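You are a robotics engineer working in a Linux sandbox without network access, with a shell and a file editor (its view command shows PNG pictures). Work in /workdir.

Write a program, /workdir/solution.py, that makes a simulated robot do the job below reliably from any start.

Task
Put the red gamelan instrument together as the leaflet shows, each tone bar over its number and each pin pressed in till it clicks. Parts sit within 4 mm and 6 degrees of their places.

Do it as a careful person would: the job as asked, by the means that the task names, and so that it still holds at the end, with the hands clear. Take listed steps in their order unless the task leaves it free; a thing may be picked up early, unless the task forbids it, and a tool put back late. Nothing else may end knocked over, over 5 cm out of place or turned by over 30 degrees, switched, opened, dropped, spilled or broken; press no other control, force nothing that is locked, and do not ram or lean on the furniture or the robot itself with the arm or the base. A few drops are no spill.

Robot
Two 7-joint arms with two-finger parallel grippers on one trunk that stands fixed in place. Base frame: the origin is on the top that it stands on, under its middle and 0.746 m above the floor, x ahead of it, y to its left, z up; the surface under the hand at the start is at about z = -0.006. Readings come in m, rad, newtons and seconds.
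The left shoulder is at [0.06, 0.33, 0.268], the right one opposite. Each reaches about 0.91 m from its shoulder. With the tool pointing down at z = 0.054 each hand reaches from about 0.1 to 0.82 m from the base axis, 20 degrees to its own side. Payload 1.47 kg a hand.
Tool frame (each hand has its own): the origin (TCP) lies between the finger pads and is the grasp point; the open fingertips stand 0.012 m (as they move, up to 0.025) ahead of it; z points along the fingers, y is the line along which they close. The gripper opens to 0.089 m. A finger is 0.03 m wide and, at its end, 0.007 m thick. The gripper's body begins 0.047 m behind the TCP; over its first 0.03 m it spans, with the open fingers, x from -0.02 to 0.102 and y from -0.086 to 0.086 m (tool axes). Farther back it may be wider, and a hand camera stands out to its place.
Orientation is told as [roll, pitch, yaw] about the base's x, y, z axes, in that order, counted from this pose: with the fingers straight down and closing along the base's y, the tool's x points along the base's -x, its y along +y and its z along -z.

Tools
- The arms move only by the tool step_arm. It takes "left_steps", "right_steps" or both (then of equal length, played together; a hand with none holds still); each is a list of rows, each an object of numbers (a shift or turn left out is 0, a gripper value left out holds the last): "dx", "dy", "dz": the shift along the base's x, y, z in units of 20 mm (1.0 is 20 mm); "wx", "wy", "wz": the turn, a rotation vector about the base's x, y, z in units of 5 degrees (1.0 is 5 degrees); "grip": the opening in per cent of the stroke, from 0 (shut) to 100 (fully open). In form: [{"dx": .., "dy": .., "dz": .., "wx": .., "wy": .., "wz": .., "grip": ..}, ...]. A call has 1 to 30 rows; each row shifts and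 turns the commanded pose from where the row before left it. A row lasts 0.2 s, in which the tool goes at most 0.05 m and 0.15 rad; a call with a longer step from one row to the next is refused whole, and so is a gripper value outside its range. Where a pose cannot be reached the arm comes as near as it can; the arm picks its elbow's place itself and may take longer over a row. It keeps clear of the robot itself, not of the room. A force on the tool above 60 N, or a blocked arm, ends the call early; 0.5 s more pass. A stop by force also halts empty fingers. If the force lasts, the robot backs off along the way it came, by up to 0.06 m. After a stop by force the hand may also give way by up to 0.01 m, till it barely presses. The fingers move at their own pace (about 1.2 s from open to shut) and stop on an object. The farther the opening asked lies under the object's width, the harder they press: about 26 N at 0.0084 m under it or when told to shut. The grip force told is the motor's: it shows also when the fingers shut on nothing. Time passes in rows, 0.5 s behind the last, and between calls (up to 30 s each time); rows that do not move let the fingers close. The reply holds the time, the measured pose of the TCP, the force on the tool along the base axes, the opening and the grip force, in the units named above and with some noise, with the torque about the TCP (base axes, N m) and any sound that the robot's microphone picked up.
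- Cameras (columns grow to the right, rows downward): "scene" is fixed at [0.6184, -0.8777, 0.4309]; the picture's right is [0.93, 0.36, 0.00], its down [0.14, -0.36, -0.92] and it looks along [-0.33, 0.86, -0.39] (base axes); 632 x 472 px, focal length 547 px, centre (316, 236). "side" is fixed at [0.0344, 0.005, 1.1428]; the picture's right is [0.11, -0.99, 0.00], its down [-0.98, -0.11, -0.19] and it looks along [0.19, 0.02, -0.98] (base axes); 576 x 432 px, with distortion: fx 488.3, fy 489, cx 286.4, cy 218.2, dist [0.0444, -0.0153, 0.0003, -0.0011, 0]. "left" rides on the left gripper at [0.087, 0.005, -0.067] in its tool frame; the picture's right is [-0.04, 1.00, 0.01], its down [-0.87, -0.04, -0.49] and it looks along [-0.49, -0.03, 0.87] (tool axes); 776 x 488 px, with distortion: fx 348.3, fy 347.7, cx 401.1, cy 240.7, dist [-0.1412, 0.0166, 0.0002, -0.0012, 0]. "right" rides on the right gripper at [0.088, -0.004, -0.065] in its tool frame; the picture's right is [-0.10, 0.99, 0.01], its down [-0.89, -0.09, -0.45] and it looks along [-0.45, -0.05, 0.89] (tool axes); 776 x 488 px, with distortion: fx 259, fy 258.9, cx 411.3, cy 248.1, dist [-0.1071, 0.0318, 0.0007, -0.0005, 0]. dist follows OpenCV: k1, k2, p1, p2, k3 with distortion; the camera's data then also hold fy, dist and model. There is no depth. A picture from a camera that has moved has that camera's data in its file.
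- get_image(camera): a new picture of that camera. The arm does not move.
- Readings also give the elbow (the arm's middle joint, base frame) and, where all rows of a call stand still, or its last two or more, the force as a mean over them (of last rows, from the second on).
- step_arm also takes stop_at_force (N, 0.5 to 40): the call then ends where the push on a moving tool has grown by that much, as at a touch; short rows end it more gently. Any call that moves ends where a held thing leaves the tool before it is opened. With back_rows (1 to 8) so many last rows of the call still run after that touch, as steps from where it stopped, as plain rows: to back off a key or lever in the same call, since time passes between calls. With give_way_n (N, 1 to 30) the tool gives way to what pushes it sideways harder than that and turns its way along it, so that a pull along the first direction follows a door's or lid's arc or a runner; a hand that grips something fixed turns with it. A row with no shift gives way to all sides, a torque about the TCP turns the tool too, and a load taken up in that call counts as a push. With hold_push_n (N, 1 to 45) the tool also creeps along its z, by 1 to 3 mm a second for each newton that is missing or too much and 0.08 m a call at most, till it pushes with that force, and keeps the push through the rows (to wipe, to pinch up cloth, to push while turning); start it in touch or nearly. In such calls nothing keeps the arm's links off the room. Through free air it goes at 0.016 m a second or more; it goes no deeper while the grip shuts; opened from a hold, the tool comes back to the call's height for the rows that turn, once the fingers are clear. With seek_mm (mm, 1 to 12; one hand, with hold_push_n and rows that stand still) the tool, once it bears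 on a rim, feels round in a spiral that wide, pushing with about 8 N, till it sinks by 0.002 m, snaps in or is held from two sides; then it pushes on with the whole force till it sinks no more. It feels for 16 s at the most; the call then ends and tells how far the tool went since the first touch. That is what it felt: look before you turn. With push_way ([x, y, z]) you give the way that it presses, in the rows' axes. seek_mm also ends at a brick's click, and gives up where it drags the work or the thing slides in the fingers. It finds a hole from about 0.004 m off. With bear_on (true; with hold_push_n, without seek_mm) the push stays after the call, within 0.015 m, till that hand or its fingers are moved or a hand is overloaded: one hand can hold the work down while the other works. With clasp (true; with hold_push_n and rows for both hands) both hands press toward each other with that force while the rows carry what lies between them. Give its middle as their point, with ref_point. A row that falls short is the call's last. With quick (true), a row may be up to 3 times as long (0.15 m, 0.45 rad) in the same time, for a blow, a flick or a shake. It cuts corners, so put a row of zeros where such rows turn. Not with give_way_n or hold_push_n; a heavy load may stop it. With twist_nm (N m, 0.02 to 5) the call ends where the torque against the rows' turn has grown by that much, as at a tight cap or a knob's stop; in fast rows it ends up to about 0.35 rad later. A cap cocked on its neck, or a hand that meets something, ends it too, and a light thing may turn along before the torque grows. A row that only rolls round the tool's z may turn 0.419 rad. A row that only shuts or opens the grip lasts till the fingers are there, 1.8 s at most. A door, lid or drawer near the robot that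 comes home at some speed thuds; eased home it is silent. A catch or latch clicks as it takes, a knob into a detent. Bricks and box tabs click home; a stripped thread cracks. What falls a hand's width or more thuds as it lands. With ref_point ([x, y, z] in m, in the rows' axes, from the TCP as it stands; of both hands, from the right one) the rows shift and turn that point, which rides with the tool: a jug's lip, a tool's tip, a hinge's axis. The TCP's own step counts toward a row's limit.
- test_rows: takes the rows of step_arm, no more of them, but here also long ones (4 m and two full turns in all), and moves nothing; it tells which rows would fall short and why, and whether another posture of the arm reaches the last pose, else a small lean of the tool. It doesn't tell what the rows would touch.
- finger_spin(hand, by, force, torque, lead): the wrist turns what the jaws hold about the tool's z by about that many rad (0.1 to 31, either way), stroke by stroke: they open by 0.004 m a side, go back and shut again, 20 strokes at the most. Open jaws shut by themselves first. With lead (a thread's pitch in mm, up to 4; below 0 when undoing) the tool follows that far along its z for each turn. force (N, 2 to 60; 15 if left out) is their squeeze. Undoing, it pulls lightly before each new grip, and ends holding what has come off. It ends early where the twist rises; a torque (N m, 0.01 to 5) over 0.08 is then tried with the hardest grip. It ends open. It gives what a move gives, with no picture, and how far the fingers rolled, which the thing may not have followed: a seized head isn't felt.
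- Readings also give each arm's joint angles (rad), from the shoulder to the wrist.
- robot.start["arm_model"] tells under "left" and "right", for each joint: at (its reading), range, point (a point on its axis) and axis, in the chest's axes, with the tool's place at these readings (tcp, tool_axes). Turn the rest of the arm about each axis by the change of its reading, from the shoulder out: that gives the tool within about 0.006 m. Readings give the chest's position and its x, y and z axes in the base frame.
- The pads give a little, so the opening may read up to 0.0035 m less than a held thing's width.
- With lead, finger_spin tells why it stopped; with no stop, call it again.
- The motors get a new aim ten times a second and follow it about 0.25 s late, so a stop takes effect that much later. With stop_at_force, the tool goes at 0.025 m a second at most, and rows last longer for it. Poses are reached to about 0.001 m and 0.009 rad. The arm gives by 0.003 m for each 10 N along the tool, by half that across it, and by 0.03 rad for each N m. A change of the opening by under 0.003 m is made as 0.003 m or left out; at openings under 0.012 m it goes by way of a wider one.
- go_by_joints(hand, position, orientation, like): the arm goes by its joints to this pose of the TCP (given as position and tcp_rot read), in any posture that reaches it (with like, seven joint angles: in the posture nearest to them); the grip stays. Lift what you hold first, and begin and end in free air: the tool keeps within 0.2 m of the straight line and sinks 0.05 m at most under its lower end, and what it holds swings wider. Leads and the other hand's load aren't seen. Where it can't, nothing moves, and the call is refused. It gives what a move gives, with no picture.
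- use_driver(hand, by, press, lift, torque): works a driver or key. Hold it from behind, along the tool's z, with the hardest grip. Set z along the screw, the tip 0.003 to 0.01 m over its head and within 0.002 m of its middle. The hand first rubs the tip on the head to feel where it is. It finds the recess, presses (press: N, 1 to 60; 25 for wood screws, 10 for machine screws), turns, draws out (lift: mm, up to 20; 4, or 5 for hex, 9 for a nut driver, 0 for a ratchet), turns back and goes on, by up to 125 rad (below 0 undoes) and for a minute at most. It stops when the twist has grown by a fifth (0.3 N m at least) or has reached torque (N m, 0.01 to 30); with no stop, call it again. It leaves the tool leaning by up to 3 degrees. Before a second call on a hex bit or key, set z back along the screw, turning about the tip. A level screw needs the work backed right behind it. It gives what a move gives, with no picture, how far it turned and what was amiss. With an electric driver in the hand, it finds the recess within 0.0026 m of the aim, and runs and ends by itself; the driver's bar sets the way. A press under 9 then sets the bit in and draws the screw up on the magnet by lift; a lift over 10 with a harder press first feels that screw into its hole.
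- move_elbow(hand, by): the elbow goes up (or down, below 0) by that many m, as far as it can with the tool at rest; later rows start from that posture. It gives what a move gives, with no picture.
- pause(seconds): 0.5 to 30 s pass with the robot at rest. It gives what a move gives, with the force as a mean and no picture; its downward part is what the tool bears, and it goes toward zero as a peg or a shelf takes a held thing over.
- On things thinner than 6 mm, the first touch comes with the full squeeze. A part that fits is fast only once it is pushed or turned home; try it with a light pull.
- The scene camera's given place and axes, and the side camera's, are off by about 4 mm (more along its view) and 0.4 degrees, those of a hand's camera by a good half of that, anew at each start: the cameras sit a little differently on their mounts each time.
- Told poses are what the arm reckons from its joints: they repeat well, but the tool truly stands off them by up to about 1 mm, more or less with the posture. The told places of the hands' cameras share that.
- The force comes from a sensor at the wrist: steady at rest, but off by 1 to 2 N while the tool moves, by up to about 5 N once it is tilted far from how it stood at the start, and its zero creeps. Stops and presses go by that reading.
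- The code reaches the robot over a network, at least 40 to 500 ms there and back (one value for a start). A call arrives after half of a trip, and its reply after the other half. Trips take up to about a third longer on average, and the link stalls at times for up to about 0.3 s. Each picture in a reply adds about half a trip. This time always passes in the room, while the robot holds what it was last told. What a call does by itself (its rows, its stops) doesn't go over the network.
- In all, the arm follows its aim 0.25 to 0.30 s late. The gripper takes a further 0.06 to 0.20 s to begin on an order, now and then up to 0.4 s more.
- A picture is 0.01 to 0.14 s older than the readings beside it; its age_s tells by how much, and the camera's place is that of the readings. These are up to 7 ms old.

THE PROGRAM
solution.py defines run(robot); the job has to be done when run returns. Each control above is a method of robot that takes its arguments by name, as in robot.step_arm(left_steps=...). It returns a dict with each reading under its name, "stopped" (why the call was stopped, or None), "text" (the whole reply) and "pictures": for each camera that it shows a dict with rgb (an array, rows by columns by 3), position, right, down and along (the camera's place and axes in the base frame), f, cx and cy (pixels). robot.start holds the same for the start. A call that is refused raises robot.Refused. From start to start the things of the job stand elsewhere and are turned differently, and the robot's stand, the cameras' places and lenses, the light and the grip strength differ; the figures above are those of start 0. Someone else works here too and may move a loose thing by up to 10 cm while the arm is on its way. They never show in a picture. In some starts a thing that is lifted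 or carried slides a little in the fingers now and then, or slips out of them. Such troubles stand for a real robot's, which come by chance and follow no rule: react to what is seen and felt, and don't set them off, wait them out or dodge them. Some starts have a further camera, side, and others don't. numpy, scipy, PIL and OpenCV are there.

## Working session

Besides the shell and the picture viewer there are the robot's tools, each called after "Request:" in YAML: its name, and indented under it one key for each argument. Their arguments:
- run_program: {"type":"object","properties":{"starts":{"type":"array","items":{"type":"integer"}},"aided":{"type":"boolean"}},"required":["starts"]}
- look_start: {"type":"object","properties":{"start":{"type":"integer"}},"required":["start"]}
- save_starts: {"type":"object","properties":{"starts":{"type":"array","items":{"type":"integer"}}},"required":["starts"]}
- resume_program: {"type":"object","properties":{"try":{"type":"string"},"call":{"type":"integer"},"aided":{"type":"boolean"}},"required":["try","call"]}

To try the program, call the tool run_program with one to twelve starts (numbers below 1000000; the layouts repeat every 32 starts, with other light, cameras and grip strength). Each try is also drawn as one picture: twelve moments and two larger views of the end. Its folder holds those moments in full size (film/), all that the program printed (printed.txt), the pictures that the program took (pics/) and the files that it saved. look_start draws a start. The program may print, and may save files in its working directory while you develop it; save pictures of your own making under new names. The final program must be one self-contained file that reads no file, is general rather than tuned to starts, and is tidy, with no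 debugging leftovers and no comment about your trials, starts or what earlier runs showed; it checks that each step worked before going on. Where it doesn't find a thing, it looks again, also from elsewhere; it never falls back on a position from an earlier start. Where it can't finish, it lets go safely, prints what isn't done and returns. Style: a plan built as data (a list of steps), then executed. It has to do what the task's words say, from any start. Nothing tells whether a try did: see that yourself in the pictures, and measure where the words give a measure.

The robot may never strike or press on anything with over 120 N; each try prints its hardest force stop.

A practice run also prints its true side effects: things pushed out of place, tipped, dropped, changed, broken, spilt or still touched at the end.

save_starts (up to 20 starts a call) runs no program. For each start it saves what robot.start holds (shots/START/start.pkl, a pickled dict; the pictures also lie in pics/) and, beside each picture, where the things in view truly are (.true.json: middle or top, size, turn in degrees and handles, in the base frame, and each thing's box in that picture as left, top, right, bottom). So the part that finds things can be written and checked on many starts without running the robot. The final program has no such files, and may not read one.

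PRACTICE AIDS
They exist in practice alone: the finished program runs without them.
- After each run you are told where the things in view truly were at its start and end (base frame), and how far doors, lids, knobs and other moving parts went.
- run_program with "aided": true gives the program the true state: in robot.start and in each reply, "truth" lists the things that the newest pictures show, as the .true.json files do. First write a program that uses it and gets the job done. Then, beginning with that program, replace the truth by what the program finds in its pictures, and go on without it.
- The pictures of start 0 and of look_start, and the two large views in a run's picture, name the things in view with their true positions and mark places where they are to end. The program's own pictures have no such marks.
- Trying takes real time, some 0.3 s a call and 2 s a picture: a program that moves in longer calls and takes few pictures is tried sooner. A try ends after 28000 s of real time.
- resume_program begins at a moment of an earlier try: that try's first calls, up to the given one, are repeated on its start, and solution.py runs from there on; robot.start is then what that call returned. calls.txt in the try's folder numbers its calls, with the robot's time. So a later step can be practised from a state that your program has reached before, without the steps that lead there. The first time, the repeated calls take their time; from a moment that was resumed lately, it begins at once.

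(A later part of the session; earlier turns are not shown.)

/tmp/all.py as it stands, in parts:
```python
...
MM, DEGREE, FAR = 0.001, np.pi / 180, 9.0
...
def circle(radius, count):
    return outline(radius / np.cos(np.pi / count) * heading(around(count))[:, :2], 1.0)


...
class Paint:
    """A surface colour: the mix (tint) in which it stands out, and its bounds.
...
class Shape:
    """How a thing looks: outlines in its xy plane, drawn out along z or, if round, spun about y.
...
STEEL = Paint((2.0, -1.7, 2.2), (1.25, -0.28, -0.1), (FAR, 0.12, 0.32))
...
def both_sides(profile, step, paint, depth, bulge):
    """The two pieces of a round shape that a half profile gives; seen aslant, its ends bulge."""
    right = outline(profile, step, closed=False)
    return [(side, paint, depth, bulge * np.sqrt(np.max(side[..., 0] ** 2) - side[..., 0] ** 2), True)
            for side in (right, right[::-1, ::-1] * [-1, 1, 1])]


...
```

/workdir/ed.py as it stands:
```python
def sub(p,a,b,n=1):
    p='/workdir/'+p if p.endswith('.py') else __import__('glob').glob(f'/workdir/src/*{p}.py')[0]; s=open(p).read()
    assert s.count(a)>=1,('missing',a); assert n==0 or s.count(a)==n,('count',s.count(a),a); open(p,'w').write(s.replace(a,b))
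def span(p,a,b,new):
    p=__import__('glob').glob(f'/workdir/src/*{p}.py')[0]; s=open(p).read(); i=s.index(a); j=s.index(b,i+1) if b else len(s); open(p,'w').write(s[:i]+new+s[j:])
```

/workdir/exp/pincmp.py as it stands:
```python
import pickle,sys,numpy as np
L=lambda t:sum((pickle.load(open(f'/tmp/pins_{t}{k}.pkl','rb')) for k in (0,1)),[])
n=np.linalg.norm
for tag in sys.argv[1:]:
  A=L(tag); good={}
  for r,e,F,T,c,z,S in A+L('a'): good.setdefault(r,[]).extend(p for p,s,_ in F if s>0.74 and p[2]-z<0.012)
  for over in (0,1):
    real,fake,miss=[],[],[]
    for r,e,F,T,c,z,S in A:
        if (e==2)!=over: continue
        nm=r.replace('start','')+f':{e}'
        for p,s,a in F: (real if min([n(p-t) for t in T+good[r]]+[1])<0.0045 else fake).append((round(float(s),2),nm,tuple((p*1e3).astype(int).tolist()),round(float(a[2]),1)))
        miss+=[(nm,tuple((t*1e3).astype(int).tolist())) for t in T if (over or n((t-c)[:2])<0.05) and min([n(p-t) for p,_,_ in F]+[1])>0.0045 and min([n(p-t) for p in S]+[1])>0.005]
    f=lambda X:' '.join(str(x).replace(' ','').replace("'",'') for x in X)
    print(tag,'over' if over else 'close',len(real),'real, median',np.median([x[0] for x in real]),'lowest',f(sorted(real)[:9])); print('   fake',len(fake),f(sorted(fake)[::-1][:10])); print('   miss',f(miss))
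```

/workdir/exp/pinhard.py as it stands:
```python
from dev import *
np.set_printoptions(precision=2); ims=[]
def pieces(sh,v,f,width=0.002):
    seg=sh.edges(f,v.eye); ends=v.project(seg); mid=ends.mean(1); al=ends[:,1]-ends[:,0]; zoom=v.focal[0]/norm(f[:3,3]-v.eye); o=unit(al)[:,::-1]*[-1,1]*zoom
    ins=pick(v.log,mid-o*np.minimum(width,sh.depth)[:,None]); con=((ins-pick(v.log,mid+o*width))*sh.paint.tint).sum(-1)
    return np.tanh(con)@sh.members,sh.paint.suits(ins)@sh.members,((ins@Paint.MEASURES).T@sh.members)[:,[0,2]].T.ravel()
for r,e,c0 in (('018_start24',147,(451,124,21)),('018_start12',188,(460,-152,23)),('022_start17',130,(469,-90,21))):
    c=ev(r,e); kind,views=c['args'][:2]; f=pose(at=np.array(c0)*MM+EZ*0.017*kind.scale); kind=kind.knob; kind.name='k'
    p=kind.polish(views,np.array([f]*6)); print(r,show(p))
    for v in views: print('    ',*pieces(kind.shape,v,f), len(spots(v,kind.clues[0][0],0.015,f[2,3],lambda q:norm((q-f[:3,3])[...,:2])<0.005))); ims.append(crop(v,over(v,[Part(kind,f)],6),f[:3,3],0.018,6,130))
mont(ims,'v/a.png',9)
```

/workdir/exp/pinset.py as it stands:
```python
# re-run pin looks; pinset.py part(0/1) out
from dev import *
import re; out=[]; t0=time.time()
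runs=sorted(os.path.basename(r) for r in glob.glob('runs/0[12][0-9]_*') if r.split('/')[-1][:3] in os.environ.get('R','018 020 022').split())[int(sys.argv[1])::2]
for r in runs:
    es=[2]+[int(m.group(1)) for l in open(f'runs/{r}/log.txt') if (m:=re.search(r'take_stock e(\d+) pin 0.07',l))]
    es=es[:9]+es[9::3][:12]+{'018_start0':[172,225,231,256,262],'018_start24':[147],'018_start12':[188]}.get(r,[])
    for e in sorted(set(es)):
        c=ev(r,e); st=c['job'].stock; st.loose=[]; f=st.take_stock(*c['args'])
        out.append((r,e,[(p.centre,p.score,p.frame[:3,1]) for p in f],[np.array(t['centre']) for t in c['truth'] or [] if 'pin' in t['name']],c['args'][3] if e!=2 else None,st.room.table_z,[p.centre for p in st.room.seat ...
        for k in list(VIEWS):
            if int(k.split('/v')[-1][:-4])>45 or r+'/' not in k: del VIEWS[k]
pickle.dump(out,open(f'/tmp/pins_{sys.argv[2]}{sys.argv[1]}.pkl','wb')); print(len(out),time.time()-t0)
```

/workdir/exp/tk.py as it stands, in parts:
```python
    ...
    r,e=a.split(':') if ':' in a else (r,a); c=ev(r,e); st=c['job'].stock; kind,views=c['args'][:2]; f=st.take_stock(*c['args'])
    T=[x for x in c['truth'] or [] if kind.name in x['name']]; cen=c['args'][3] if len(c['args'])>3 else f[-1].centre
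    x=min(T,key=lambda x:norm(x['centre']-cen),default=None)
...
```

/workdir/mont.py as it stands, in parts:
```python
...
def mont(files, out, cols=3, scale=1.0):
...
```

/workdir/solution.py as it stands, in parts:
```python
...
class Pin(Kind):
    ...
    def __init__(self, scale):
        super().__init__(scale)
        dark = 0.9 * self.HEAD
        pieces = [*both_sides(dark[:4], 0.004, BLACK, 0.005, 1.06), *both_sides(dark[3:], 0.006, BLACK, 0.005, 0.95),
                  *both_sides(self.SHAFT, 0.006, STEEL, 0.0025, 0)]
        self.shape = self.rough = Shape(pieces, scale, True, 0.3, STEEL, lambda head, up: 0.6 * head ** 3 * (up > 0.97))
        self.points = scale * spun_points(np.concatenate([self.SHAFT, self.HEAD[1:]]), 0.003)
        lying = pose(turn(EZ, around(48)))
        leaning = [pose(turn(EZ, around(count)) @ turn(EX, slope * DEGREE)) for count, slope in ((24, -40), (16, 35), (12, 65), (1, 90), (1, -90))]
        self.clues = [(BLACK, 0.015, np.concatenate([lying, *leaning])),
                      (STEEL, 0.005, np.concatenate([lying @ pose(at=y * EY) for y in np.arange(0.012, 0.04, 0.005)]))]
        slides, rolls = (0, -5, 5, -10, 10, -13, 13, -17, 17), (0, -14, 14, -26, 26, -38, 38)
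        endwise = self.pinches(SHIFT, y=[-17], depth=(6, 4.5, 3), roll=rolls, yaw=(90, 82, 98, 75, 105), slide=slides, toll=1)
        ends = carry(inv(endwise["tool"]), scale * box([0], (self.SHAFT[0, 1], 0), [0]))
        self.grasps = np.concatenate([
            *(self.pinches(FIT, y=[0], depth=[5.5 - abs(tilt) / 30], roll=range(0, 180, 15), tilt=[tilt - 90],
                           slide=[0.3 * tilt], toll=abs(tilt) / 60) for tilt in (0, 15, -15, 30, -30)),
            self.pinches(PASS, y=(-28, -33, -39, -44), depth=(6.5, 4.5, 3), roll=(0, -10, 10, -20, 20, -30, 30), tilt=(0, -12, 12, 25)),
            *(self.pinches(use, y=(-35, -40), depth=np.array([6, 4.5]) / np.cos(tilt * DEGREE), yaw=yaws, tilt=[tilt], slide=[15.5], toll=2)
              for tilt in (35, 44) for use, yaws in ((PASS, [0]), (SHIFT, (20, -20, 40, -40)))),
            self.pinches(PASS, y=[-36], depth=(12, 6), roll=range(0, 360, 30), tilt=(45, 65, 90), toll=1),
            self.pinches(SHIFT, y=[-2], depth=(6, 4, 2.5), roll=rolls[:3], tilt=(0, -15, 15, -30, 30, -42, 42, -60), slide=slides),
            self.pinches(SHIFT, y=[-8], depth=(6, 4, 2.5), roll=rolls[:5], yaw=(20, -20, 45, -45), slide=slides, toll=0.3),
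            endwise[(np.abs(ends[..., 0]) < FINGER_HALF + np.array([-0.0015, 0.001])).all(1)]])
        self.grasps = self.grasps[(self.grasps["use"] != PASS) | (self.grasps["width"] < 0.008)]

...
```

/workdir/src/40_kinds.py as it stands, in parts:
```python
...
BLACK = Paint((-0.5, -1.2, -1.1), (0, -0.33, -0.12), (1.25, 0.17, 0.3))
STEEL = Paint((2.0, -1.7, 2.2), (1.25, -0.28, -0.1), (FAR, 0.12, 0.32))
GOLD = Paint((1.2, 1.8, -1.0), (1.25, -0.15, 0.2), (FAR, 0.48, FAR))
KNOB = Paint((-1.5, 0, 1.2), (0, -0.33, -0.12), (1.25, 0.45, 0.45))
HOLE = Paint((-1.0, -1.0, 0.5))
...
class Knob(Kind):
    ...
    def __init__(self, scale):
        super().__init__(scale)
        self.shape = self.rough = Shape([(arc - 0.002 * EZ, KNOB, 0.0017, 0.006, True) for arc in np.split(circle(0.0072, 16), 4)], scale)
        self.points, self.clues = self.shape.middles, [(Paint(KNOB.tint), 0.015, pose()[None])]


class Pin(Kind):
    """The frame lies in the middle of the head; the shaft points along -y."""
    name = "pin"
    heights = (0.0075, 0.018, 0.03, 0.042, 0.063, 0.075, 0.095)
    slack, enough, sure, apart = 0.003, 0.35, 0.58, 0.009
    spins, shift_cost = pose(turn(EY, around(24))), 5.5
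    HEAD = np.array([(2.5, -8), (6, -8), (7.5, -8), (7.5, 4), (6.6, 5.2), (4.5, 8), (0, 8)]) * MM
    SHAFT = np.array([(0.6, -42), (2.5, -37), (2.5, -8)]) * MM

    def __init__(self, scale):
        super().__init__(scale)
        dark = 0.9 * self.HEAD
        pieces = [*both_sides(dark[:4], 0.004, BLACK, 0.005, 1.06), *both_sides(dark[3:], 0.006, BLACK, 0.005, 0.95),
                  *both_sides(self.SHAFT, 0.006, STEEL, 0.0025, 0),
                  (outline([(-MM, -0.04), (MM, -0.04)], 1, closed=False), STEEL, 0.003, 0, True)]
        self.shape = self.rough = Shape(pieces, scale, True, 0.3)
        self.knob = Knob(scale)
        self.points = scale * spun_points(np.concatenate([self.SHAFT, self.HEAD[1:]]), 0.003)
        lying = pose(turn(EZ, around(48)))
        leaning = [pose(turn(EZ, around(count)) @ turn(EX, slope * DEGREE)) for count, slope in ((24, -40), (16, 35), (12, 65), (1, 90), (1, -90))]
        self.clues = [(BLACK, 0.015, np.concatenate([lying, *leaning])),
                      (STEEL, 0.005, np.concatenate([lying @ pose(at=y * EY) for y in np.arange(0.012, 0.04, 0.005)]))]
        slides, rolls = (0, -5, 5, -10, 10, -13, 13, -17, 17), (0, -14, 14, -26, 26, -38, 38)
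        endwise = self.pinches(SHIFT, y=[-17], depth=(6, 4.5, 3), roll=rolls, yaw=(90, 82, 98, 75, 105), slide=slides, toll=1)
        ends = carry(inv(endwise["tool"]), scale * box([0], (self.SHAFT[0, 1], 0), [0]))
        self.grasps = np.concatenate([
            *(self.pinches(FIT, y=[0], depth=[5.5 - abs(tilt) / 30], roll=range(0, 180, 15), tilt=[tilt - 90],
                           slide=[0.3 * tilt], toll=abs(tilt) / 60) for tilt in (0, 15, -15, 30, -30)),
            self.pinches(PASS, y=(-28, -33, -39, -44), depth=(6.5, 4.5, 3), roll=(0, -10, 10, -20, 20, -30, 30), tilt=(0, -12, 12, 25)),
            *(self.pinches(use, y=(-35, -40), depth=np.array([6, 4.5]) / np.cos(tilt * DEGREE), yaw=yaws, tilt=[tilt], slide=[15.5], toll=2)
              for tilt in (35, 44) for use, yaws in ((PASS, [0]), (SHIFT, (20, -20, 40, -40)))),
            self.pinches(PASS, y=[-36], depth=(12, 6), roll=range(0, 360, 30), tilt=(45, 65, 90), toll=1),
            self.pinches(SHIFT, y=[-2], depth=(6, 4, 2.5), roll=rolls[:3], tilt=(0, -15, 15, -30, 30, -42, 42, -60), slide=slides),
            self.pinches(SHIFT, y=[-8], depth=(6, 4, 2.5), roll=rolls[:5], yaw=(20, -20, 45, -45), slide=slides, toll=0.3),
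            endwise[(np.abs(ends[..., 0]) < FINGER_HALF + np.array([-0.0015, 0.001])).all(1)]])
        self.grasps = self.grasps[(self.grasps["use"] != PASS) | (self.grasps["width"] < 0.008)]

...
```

View /workdir/v/a.png

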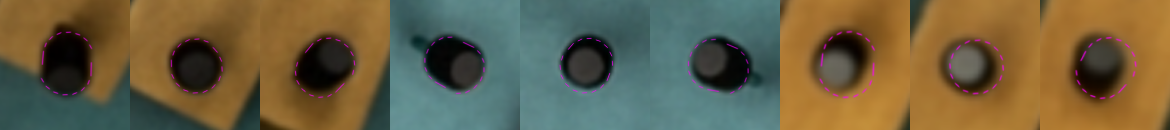

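```bash
cd /workdir && cat > /tmp/e.py <<'E'
from ed import *
sub('kinds','KNOB = Paint((-1.5, 0, 1.2), (0, -0.33, -0.12), (1.25, 0.45, 0.45))','KNOB = Paint((-2.5, 0, 1.6), (0, -0.33, -0.12), (1.65, 0.42, 0.5))')
sub('kinds','KNOB, 0.0017, 0.006, True) for arc in np.split(circle(0.0072, 16), 4)], scale)','KNOB, 0.003, 0.0065, True) for arc in np.split(circle(0.007, 16), 8)], scale)')
sub('kinds','Shape(pieces, scale, True, 0.3)','Shape(pieces, scale, True, 0.3, STEEL, lambda head, up: 0.6 * head ** 3 * (up > 0.97))')
sub('kinds','*both_sides(self.SHAFT, 0.006, STEEL, 0.0025, 0),','*both_sides(self.SHAFT[:3], 0.006, STEEL, 0.0025, 0), *both_sides(self.SHAFT[2:], 0.005, STEEL, 0.0025, 0),')
sub('kinds','(2.5, -37), (2.5, -8)]','(2.5, -37), (2.5, -25), (2.5, -8)]')
E
PYTHONPATH=. python3 /tmp/e.py; ./py exp/pinhard.py | grep "<k"; sed -i 's/<0.0045 else fake/<0.006 else fake/; s/>0.0045 and/>0.006 and/' exp/pincmp.py; (./py exp/pinset.py 0 b & sleep 1; ./py exp/pinset.py 1 b; wait); python3 exp/pincmp.py b
```

```text
018_start24 <k [450.84 124.06  36.26] 0.81>
018_start12 <k [ 460.79 -151.92   36.66] 0.28>
022_start17 <k [466.43 -90.78  38.43] 0.70>
91 203.9930717945099
96 245.50675225257874
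b close 172 real, median 0.89 lowest (0.55,022_17:151,(435,-114,-2),0.0) (0.56,022_17:158,(434,-115,-2),0.0) (0.59,022_17:130,(435,-116,-2),-0.0) (0.62,018_0:68,(538,-329,2),0.0) (0.62,020_3:65,(193,-51,0),-0.1) (0.62,022_17:144,(433,-116,-2),0.1) (0.63,022_17:115,(435,-114,-2),0.0) (0.7,022_17:130,(466,-90,23),1.0) (0.71,018_0:124,(416,49,2),-0.0)
   fake 29 (0.81,022_24:120,(450,125,22),1.0) (0.81,018_24:147,(450,124,22),1.0) (0.8,018_24:153,(450,124,22),1.0) (0.8,018_24:119,(450,124,22),1.0) (0.74,022_17:75,(515,-38,5),0.0) (0.7,022_17:103,(510,36,-2),0.0) (0.7,018_0:124,(419,46,13),-0.6) (0.65,022_17:95,(510,36,-2),-0.0) (0.64,018_0:104,(418,45,14),-0.6) (0.63,018_0:143,(110,74,18),-0.8)
   miss (018_0:143,(98,76,21)) (018_0:172,(98,76,21)) (018_0:225,(128,-106,21)) (018_0:231,(394,93,69)) (018_0:256,(394,93,69)) (018_0:262,(394,93,69))
b over 80 real, median 0.86 lowest (0.52,018_0:2,(538,-328,4),0.0) (0.6,020_1:2,(438,487,1),-0.0) (0.65,020_4:2,(481,-84,6),0.0) (0.66,018_0:2,(415,49,2),0.0) (0.66,018_0:2,(595,385,2),-0.0) (0.66,020_3:2,(639,496,0),-0.0) (0.66,022_17:2,(420,-439,-2),-0.0) (0.67,022_7:2,(503,57,1),0.0) (0.7,018_0:2,(499,-58,2),0.0)
   fake 26 (0.92,022_24:2,(450,125,22),1.0) (0.86,018_24:2,(450,124,25),1.0) (0.74,018_0:2,(418,45,15),-0.6) (0.48,020_3:2,(571,449,0),0.0) (0.48,018_12:2,(538,429,71),0.2) (0.45,020_4:2,(599,263,30),-0.0) (0.45,020_1:2,(593,424,55),-0.0) (0.43,018_24:2,(26,262,66),0.2) (0.42,022_24:2,(34,248,86),0.0) (0.41,022_17:2,(55,-229,87),-0.1)
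   miss (020_3:2,(511,441,1))
```

```bash
cd /workdir && cat >> exp/tk.py <<'E'
if len(ims)>6: mont([cv2.resize(i,(200,200),interpolation=cv2.INTER_AREA) for i in ims],'v/a.png',6)
E
sed -i 's/else f\[-1\].centre/else np.array(eval(os.environ["AT"]))*MM if "AT" in os.environ else f[-1].centre/' exp/tk.py; grep -m3 "pin \[ *51[01]\.[0-9]* *44" runs/020_start3/log.txt | cut -c1-90; AT=511,441,1 ./py exp/tk.py 018_start0:68 231 020_start3:65 2 | cut -c1-170 | head -9
```

```text
[43 76s] take_stock e2 pin -> <pin [538.4  66.5   0.6] 0.90> <pin [542.3 -56.4   0.6] 0.86
018_start0:68 true [ 541. -329.    2.] 90 -58.0
    <pin [ 538.39 -329.43    2.47] 0.64> [0. 0. 1.] [ 0.91  0.79  0.96  0.95 -0.02  0.68  0.67  0.94 -0.11  0.92  0.92  0.96  0.94  0.84  0.92  0.95  0.95  0.95]
231 true [394.  93.  69.] 118 -120.0
020_start3:65 true [194. -52.   1.] 90 -164.0
    <pin [193.13 -51.94   0.57] 0.52> [-0. -0.  1.] [ 0.93  0.95  0.96  0.96  0.54 -0.3   0.87  0.11 -0.41  0.96  0.92  0.93  0.89  0.91  0.95  0.95  0.95  0.91]
2 true [511. 441.   1.] 90 86.0
    <pin [538.12  66.44   0.57] 0.90> [ 0. -0.  1.] [0.94 0.95 0.88 0.78 0.92 0.83 0.91 0.91 0.76 0.94 0.96 0.99 0.99 0.98 0.95 0.98 0.97 0.97]
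    <pin [542.38 -56.34   0.57] 0.85> [-0.  0.  1.] [0.95 0.96 0.97 0.97 0.44 0.91 0.67 0.95 0.94 0.89 0.97 0.82 0.98 0.69 0.97 0.75 0.96 0.98]
    <pin [427.82 290.75  -1.17] 0.79> [0.   0.27 0.96] [0.91 0.9  0.97 0.93 0.67 0.89 0.66 0.85 0.64 0.97 0.97 0.98 0.98 0.95 0.93 0.9  0.67 0.97]
```

View /workdir/v/a.png

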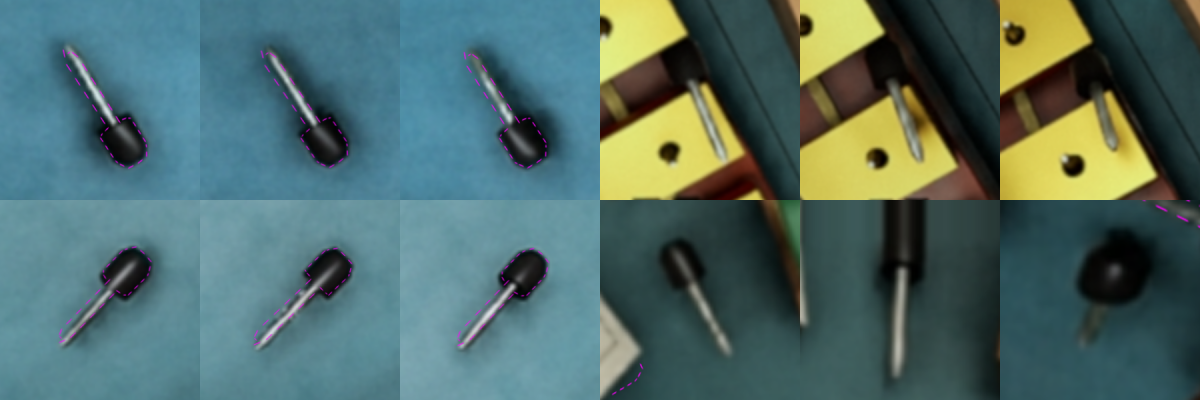

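```bash
cd /workdir && cat > /tmp/e.py <<'E'
from ed import *
sub('kinds','STEEL = Paint((2.0, -1.7, 2.2), (1.25, -0.28, -0.1), (FAR, 0.12, 0.32))','''STEEL = Paint((4.2, -2.3, -0.7), (1.25, -0.28, -0.1), (FAR, 0.12, 0.32), middling=True)
GLINT = Paint((2.0, -1.7, 2.2), STEEL.low, STEEL.high)''')
sub('kinds','(STEEL, 0.005, np.conc','(GLINT, 0.005, np.conc')
E
PYTHONPATH=. python3 /tmp/e.py;  (./py exp/pinset.py 0 c & sleep 1; ./py exp/pinset.py 1 c; wait); sed -i 's/\[::-1\]\[:10\]/[::-1][:22]/' exp/pincmp.py; python3 exp/pincmp.py c
```

```text
91 236.5530788898468
96 281.6290674209595
c close 174 real, median 0.89 lowest (0.53,022_17:151,(435,-114,-2),0.0) (0.55,022_17:144,(435,-114,0),0.0) (0.56,022_17:130,(436,-115,-2),0.0) (0.56,022_17:158,(435,-114,-2),0.0) (0.57,022_17:115,(435,-114,-2),0.0) (0.69,020_5:86,(439,224,4),0.0) (0.7,022_17:130,(466,-90,23),1.0) (0.7,022_5:128,(438,225,5),-0.0) (0.72,018_0:124,(416,49,2),-0.0)
   fake 68 (0.81,022_24:120,(450,125,22),1.0) (0.81,018_24:147,(450,124,22),1.0) (0.8,018_24:153,(450,124,22),1.0) (0.8,018_24:119,(450,124,22),1.0) (0.8,018_0:143,(110,74,18),-0.8) (0.71,022_17:103,(510,36,-2),-0.0) (0.69,022_17:95,(510,36,-2),-0.0) (0.68,018_0:124,(419,46,13),-0.6) (0.68,018_0:104,(419,45,14),-0.6) (0.67,018_0:172,(111,73,17),-0.8) (0.63,018_0:225,(140,-100,19),-0.8) (0.54,022_17:147,(-18,307,21),-0.0) (0.52,018_0:86,(478,-93,11),0.0) (0.49,018_0:146,(-21,314,13),0.0) (0.47,018_12:117,(382,135,6),-0.0) (0.47,018_12:117,(380,153,6),0.0) (0.47,018_0:150,(75,390,2),0.0) (0.46,018_24:162,(416,159,32),0.7) (0.46,018_24:156,(416,164,16),0.0) (0.46,018_12:188,(460,-151,39),-1.0) (0.45,022_24:137,(72,390,0),-0.0) (0.45,020_3:90,(508,214,0),0.0)
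   miss (018_0:143,(98,76,21)) (018_0:172,(98,76,21)) (018_0:225,(128,-106,21)) (018_0:231,(394,93,69)) (018_0:256,(394,93,69)) (018_0:262,(394,93,69))
c over 80 real, median 0.88 lowest (0.64,022_7:2,(502,57,1),0.0) (0.66,020_4:2,(481,-84,6),0.0) (0.67,018_0:2,(539,-329,4),0.0) (0.68,018_0:2,(415,49,2),-0.0) (0.68,020_1:2,(438,487,1),-0.0) (0.7,018_0:2,(595,385,2),0.0) (0.71,020_3:2,(516,196,0),-0.0) (0.73,018_0:2,(499,-58,2),0.0) (0.74,022_17:2,(436,-114,-2),0.0)
   fake 54 (0.92,022_24:2,(450,125,22),1.0) (0.86,018_24:2,(450,124,25),1.0) (0.84,018_0:2,(497,431,9),0.0) (0.69,018_0:2,(419,46,15),-0.6) (0.56,018_14:2,(436,-234,19),-0.8) (0.53,018_24:2,(-12,299,36),0.0) (0.51,018_14:2,(446,-333,24),-0.6) (0.47,020_4:2,(599,263,29),-0.0) (0.47,020_1:2,(599,414,34),-0.0) (0.47,018_14:2,(437,-260,19),-1.0) (0.46,020_3:2,(96,446,89),-0.0) (0.46,020_1:2,(1,275,66),-0.0) (0.46,018_14:2,(-11,294,36),-0.0) (0.45,022_7:2,(-27,318,1),0.0) (0.43,022_24:2,(-27,324,0),-0.0) (0.43,022_17:2,(-2,277,52),0.0) (0.43,020_1:2,(36,437,84),0.0) (0.42,018_14:2,(424,-12,11),-0.0) (0.42,018_12:2,(547,399,15),-0.1) (0.42,018_12:2,(394,120,92),-0.2) (0.41,022_24:2,(424,129,74),-0.8) (0.41,020_5:2,(47,412,69),0.0)
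   miss (018_0:2,(498,433,2))
```

```bash
cd /workdir && wc -l src/*.py && cat src/80_planner.py
```

```text
   135 src/00_geometry.py
   136 src/10_arm.py
   146 src/20_view.py
   101 src/25_shape.py
    38 src/30_trough.py
   373 src/40_kinds.py
   169 src/50_room.py
   221 src/60_body.py
   126 src/70_stock.py
   165 src/80_planner.py
   313 src/90_job.py
  1923 total
# --------------------------------------------------------------------------
# Choosing grasps and postures. Costs of NEVER or more rule an option out.
# --------------------------------------------------------------------------

NEVER, STANDOFF, LEAST_OPENING, COLUMN_BERTH = 1000.0, 0.05, 0.0125, 0.115
Way = namedtuple("Way", "cost hand grasp opening postures")
Goal = namedtuple("Goal", "cost tool postures")
Meeting = namedtuple("Meeting", "cost grasp postures")


def backed(tools, by):
    return tools @ pose(at=-by * EZ)


def lean(tools):
    return np.arccos(np.clip(-tools[..., 2, 2], -1, 1))


def eased(width, margin=0.004):
    """The opening that leaves a margin on each side of this width."""
    return np.clip(width + 2 * margin, LEAST_OPENING, STROKE)


def cheapest(options, default=None):
    return min(options, key=lambda option: option[0], default=default)


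def hands_gap(*grasps):
    """The gap between two hands, each given by its pose and by the width that it grips."""
    hands = [(tool, eased(width, 0.006)) for tool, width in grasps]
    gap = ball_gap(*(place_balls(tool, hand_balls(opening)[6:]) for tool, opening in hands))
    for (tool, opening), (other, other_opening) in itertools.permutations(hands):
        points = carry(inv(other) @ tool, hand_points(np.array([opening]))[0])
        gap = min(gap, *(Solid(corners).distance(points).min() for corners in hand_boxes(other_opening, 0)))
    return gap


class Planner:
    def __init__(self, body, room, stock):
        self.body, self.room, self.stock = body, room, stock
        self.misses, self.rests = [], []

    def crowding(self, tools, openings, part=None, clutter=None):
        """The cost of how near the hand comes to the table and to all things but the part."""
        points, middle = carry(tools, hand_points(openings)), tools[:, :3, 3].mean(0)

        def clearance(parts):
            others = cloud(other for other in parts if other is not part)
            gap, short = finger_clearance(carry(inv(tools), others[norm(others - middle) < 0.09]), openings)
            return np.minimum(gap, np.maximum(KDTree(others).query(points, distance_upper_bound=0.02)[0].min(1) - MM, 0)), short

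        arms = self.body.arms.values()
        solids = [solid for solid in self.room.fixtures + sum((arm.foot for arm in arms), []) if solid.distance(middle) < 0.14]
        balls = [ball for ball in np.concatenate([MAST] + [arm.column for arm in arms]) if norm(ball[:3] - middle) < 0.16]
        (seated, loose), shorts = zip(clearance(self.room.seated), clearance(self.stock.believed))
        fixed = np.min([seated] + [solid.distance(points).min(1) for solid in solids]
                       + [norm(points - ball[:3]).min(1) - ball[3] for ball in balls], 0)
        wood = clutter.distance(points).min(1) if clutter else FAR
        floor = points[..., 2].min(1) - self.room.table_z
        return (NEVER * ((fixed < -MM) | (floor < 0.3 * MM)) + 4 * np.exp(-np.maximum(fixed, -MM) / 0.002)
                + 5 * np.exp(-loose / 0.0015) + (np.minimum(np.maximum(*shorts), 0.014) / 0.003) ** 2
                + np.interp(wood / MM, (-12, -6, -3, 0, 3, 10), (20, 11, 4, 1.5, 0.5, 0)))

    def descents(self, hand, tools, standoffs, load=None):
        """Postures for coming down by way of the standoffs to the tool poses, and their costs."""
        postures, good = self.body.reach(hand, [self.body.hover(standoffs, load), standoffs, tools], low=True)
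        span = np.min([norm(tools[:, :2, 3] - arm.shoulder[:2]) for arm in self.body.arms.values()], 0)
        strain = 500 * np.maximum(COLUMN_BERTH - span, 0) + 4 * np.maximum(np.abs(postures[:, -1, 6]) - 2.4, 0)
        return postures, NEVER * ~good + 0.1 * self.body.effort(hand, postures) + 1.5 * lean(tools) + strain

    def landing(self, hand, kind, tool_in_part, width, seat):
        """The best way for a hand that holds a part like this to bring it down on the seat."""
        tools = seat @ kind.spins @ tool_in_part
        tools = tools[lean(tools) <= max(lean(tools).min(), 0.6)]
        postures, costs = self.descents(hand, tools, shifted(tools, STANDOFF * EZ), Part(kind, inv(tool_in_part)))
        costs = costs + self.crowding(tools, np.full(len(tools), eased(width)))
        costs = costs + isinstance(kind, Pin) * np.abs(tools[:, :3, 0] @ self.room.trough[:3, 0])
        return Goal(costs.min(), tools[costs.argmin()], postures[costs.argmin()])

    def fittings(self, hand, kind, seat, square_to=EX):
        """The grasps, closing square to that line, with which the hand gets a part to the seat; each with its landing."""
        grasps = kind.grasps[kind.grasps["use"] == FIT]
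        askew = np.abs(grasps["tool"][:, :3, 1] @ square_to)
        for grasp in sorted(grasps[askew < askew.min() + 0.01], key=lambda grasp: grasp["cost"]):
            goal = self.landing(hand, kind, grasp["tool"], grasp["width"], seat)
            if goal.cost < NEVER:
                yield grasp, goal

    def meeting(self, giver, kind, tool_in_part, width, seat):
        """The grasp with which the other hand takes the part over, and both hands' postures for that."""
        body, taker = self.body, OTHER[giver]
        fittings = ((grasp, goal) for grasp, goal in self.fittings(taker, kind, seat, tool_in_part[:3, 1])
                    if hands_gap((tool_in_part, width), (grasp["tool"], grasp["width"])) > MM)
        places = box((0.3, 0.38), (-0.1, 0, 0.1), self.room.table_z + np.array([0.185, 0.22, 0.28]))
        turns, options = pose(Rotation.random(4000, body.random).as_matrix()), [(NEVER, Meeting(NEVER, None, None))]
        for grasp, goal in itertools.islice(fittings, 2):
            holds = {giver: tool_in_part, taker: grasp["tool"]}
            ease = sum((turns @ hold)[:, :3, 2] @ ((0.15, -0.6, -0.8) * SIDE[hand]) for hand, hold in holds.items())
            frames = shifted(top_few(turns, ease, 30)[:, None], places).reshape(-1, 4, 4)
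            costs, postures = np.linspace(0, 0.5, len(frames)) + 10 * frames[:, 2, 3] + goal.cost, {}
            for hand, hold in holds.items():
                postures[hand], good = body.reach(hand, [backed(frames @ hold, STANDOFF), frames @ hold])
                costs += NEVER * ~good + 0.3 * body.effort(hand, postures[hand]) + 3 * (postures[hand][..., 5].min(1) < -0.2)
            for hand in holds:
                links, other = body.bulk(hand, postures[hand][:, 1])[:, :13], body.bulk(OTHER[hand], postures[OTHER[hand]][:, 1])
                costs += NEVER * (ball_gap(links, other) < 0.02)
            postures = {hand: q[costs.argmin()] for hand, q in postures.items()}
            options.append((costs.min(), Meeting(grasp["cost"] + goal.cost, grasp, postures)))
        return cheapest(options)[1]

    def pickups(self, part, use, clutter):
        """The ways to pick the part up for that use, the best first."""
        grasps = part.kind.grasps[part.kind.grasps["use"] == use]
        grasps = np.repeat(grasps[lean(part.frame @ grasps["tool"]) < 0.8], 2)
        tools, snug = part.frame @ grasps["tool"], np.arange(len(grasps)) % 2
        openings = eased(grasps["width"], np.where(snug, 0.003, 0.006))
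        costs, ways = grasps["cost"] + 0.4 * snug, []
        for miss in self.misses:
            turned = np.minimum(angle_between(tools, miss), angle_between(tools, miss @ HALF_TURN))
            costs += 2.5 * np.exp(-(norm(tools[:, :3, 3] - miss[:3, 3]) / 0.015) ** 2 - (turned / 0.4) ** 2)
        for batch in np.array_split(np.argsort(costs + 1.5 * lean(tools)), len(costs) // 400 + 1):
            bound = min([way.cost + 5 * (use == FIT) + 0.5 for way in ways], default=NEVER)
            if len(batch) and costs[batch].min() < bound:
                costs[batch] += self.crowding(tools[batch], openings[batch], part, clutter)
            batch = batch[costs[batch] < bound]
            for hand in HANDS if len(batch) else []:
                postures, extra = self.descents(hand, tools[batch], backed(tools[batch], STANDOFF))
                ways += [Way(costs[k] + more, hand, grasps[k], openings[k], q) for k, more, q in zip(batch, extra, postures) if more < NEVER]
        return sorted(ways, key=lambda way: way.cost)

    def choose(self, part, seat, clutter):
        """The best way to pick the part up so that it gets to the seat, or at least to a better place."""
        best, uses = Way(NEVER, *[None] * 4), [(FIT, 0, 120), (PASS, 0.5, 6)] * (seat is not None)
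        shifts = len(self.rests) * any(norm(rest - part.centre) < 0.09 for rest in self.rests)
        for use, trouble, tries in [*uses, (SHIFT, part.kind.shift_cost + 3 * shifts, 1)]:
            patience = dict.fromkeys(HANDS, tries)
            for way in self.pickups(part, use, clutter) if trouble < best.cost else []:
                cost, hold = way.cost + trouble, (way.hand, part.kind, way.grasp["tool"], way.grasp["width"], seat)
                if cost < best.cost and patience[way.hand] > 0:
                    onward = 0 if use == SHIFT else (self.landing if use == FIT else self.meeting)(*hold).cost
                    patience[way.hand] -= 1 if onward >= NEVER else 6
                    if onward < NEVER:
                        best = cheapest([best, way._replace(cost=cost + min(onward, 4))])
        return best

    def resting_place(self, hand, load, attitude):
        """Where to set a load down, with the tool in that attitude: on the bare table, in reach of both hands."""
        tips = hand_points(np.array([self.body.opening(hand)]))[0]
        lowest = carry(pose(attitude), np.concatenate([load.points, tips]))[:, 2].min()
        tools = level_poses(np.arange(0.1, 0.7, 0.02), np.arange(-0.7, 0.7, 0.025), self.room.table_z - lowest, range(0, 360, 20))
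        tools = tools @ pose(attitude)
        footprint = np.concatenate([load.points[::len(load.points) // 30], box((-0.02, 0.02), (-0.035, 0, 0.035), [0.02])])
        room = self.stock.elbow_room(carry(tools, footprint)).min(1)
        spans = np.array([norm(tools[:, :2, 3] - arm.shoulder[:2]) for arm in self.body.arms.values()])
        costs = 0.08 / (room + MM) + 2 * spans.max(0) + np.minimum(60 * np.maximum(np.abs(spans - 0.46) - 0.21, 0), 4).sum(0)
        costs += 2 * norm(tools[:, :2, 3] - self.body.tool(hand)[:2, 3])
        costs += NEVER * ((room < 0.004) | (np.abs(spans[HANDS.index(hand)] - 0.46) > 0.26))
        for shunned in [MAST[5], *self.rests]:
            costs += 3 * np.exp(-(norm(tools[:, :2, 3] - shunned[:2]) / 0.1) ** 2)
        best = np.argsort(costs)[np.unique(np.geomspace(200, 8000, 1500).astype(int)) - 200]
        postures, extra = self.descents(hand, tools[best], shifted(tools[best], STANDOFF * EZ), load)
        costs = costs[best] + extra
        return Goal(costs.min(), tools[best][costs.argmin()], postures[costs.argmin()])
```

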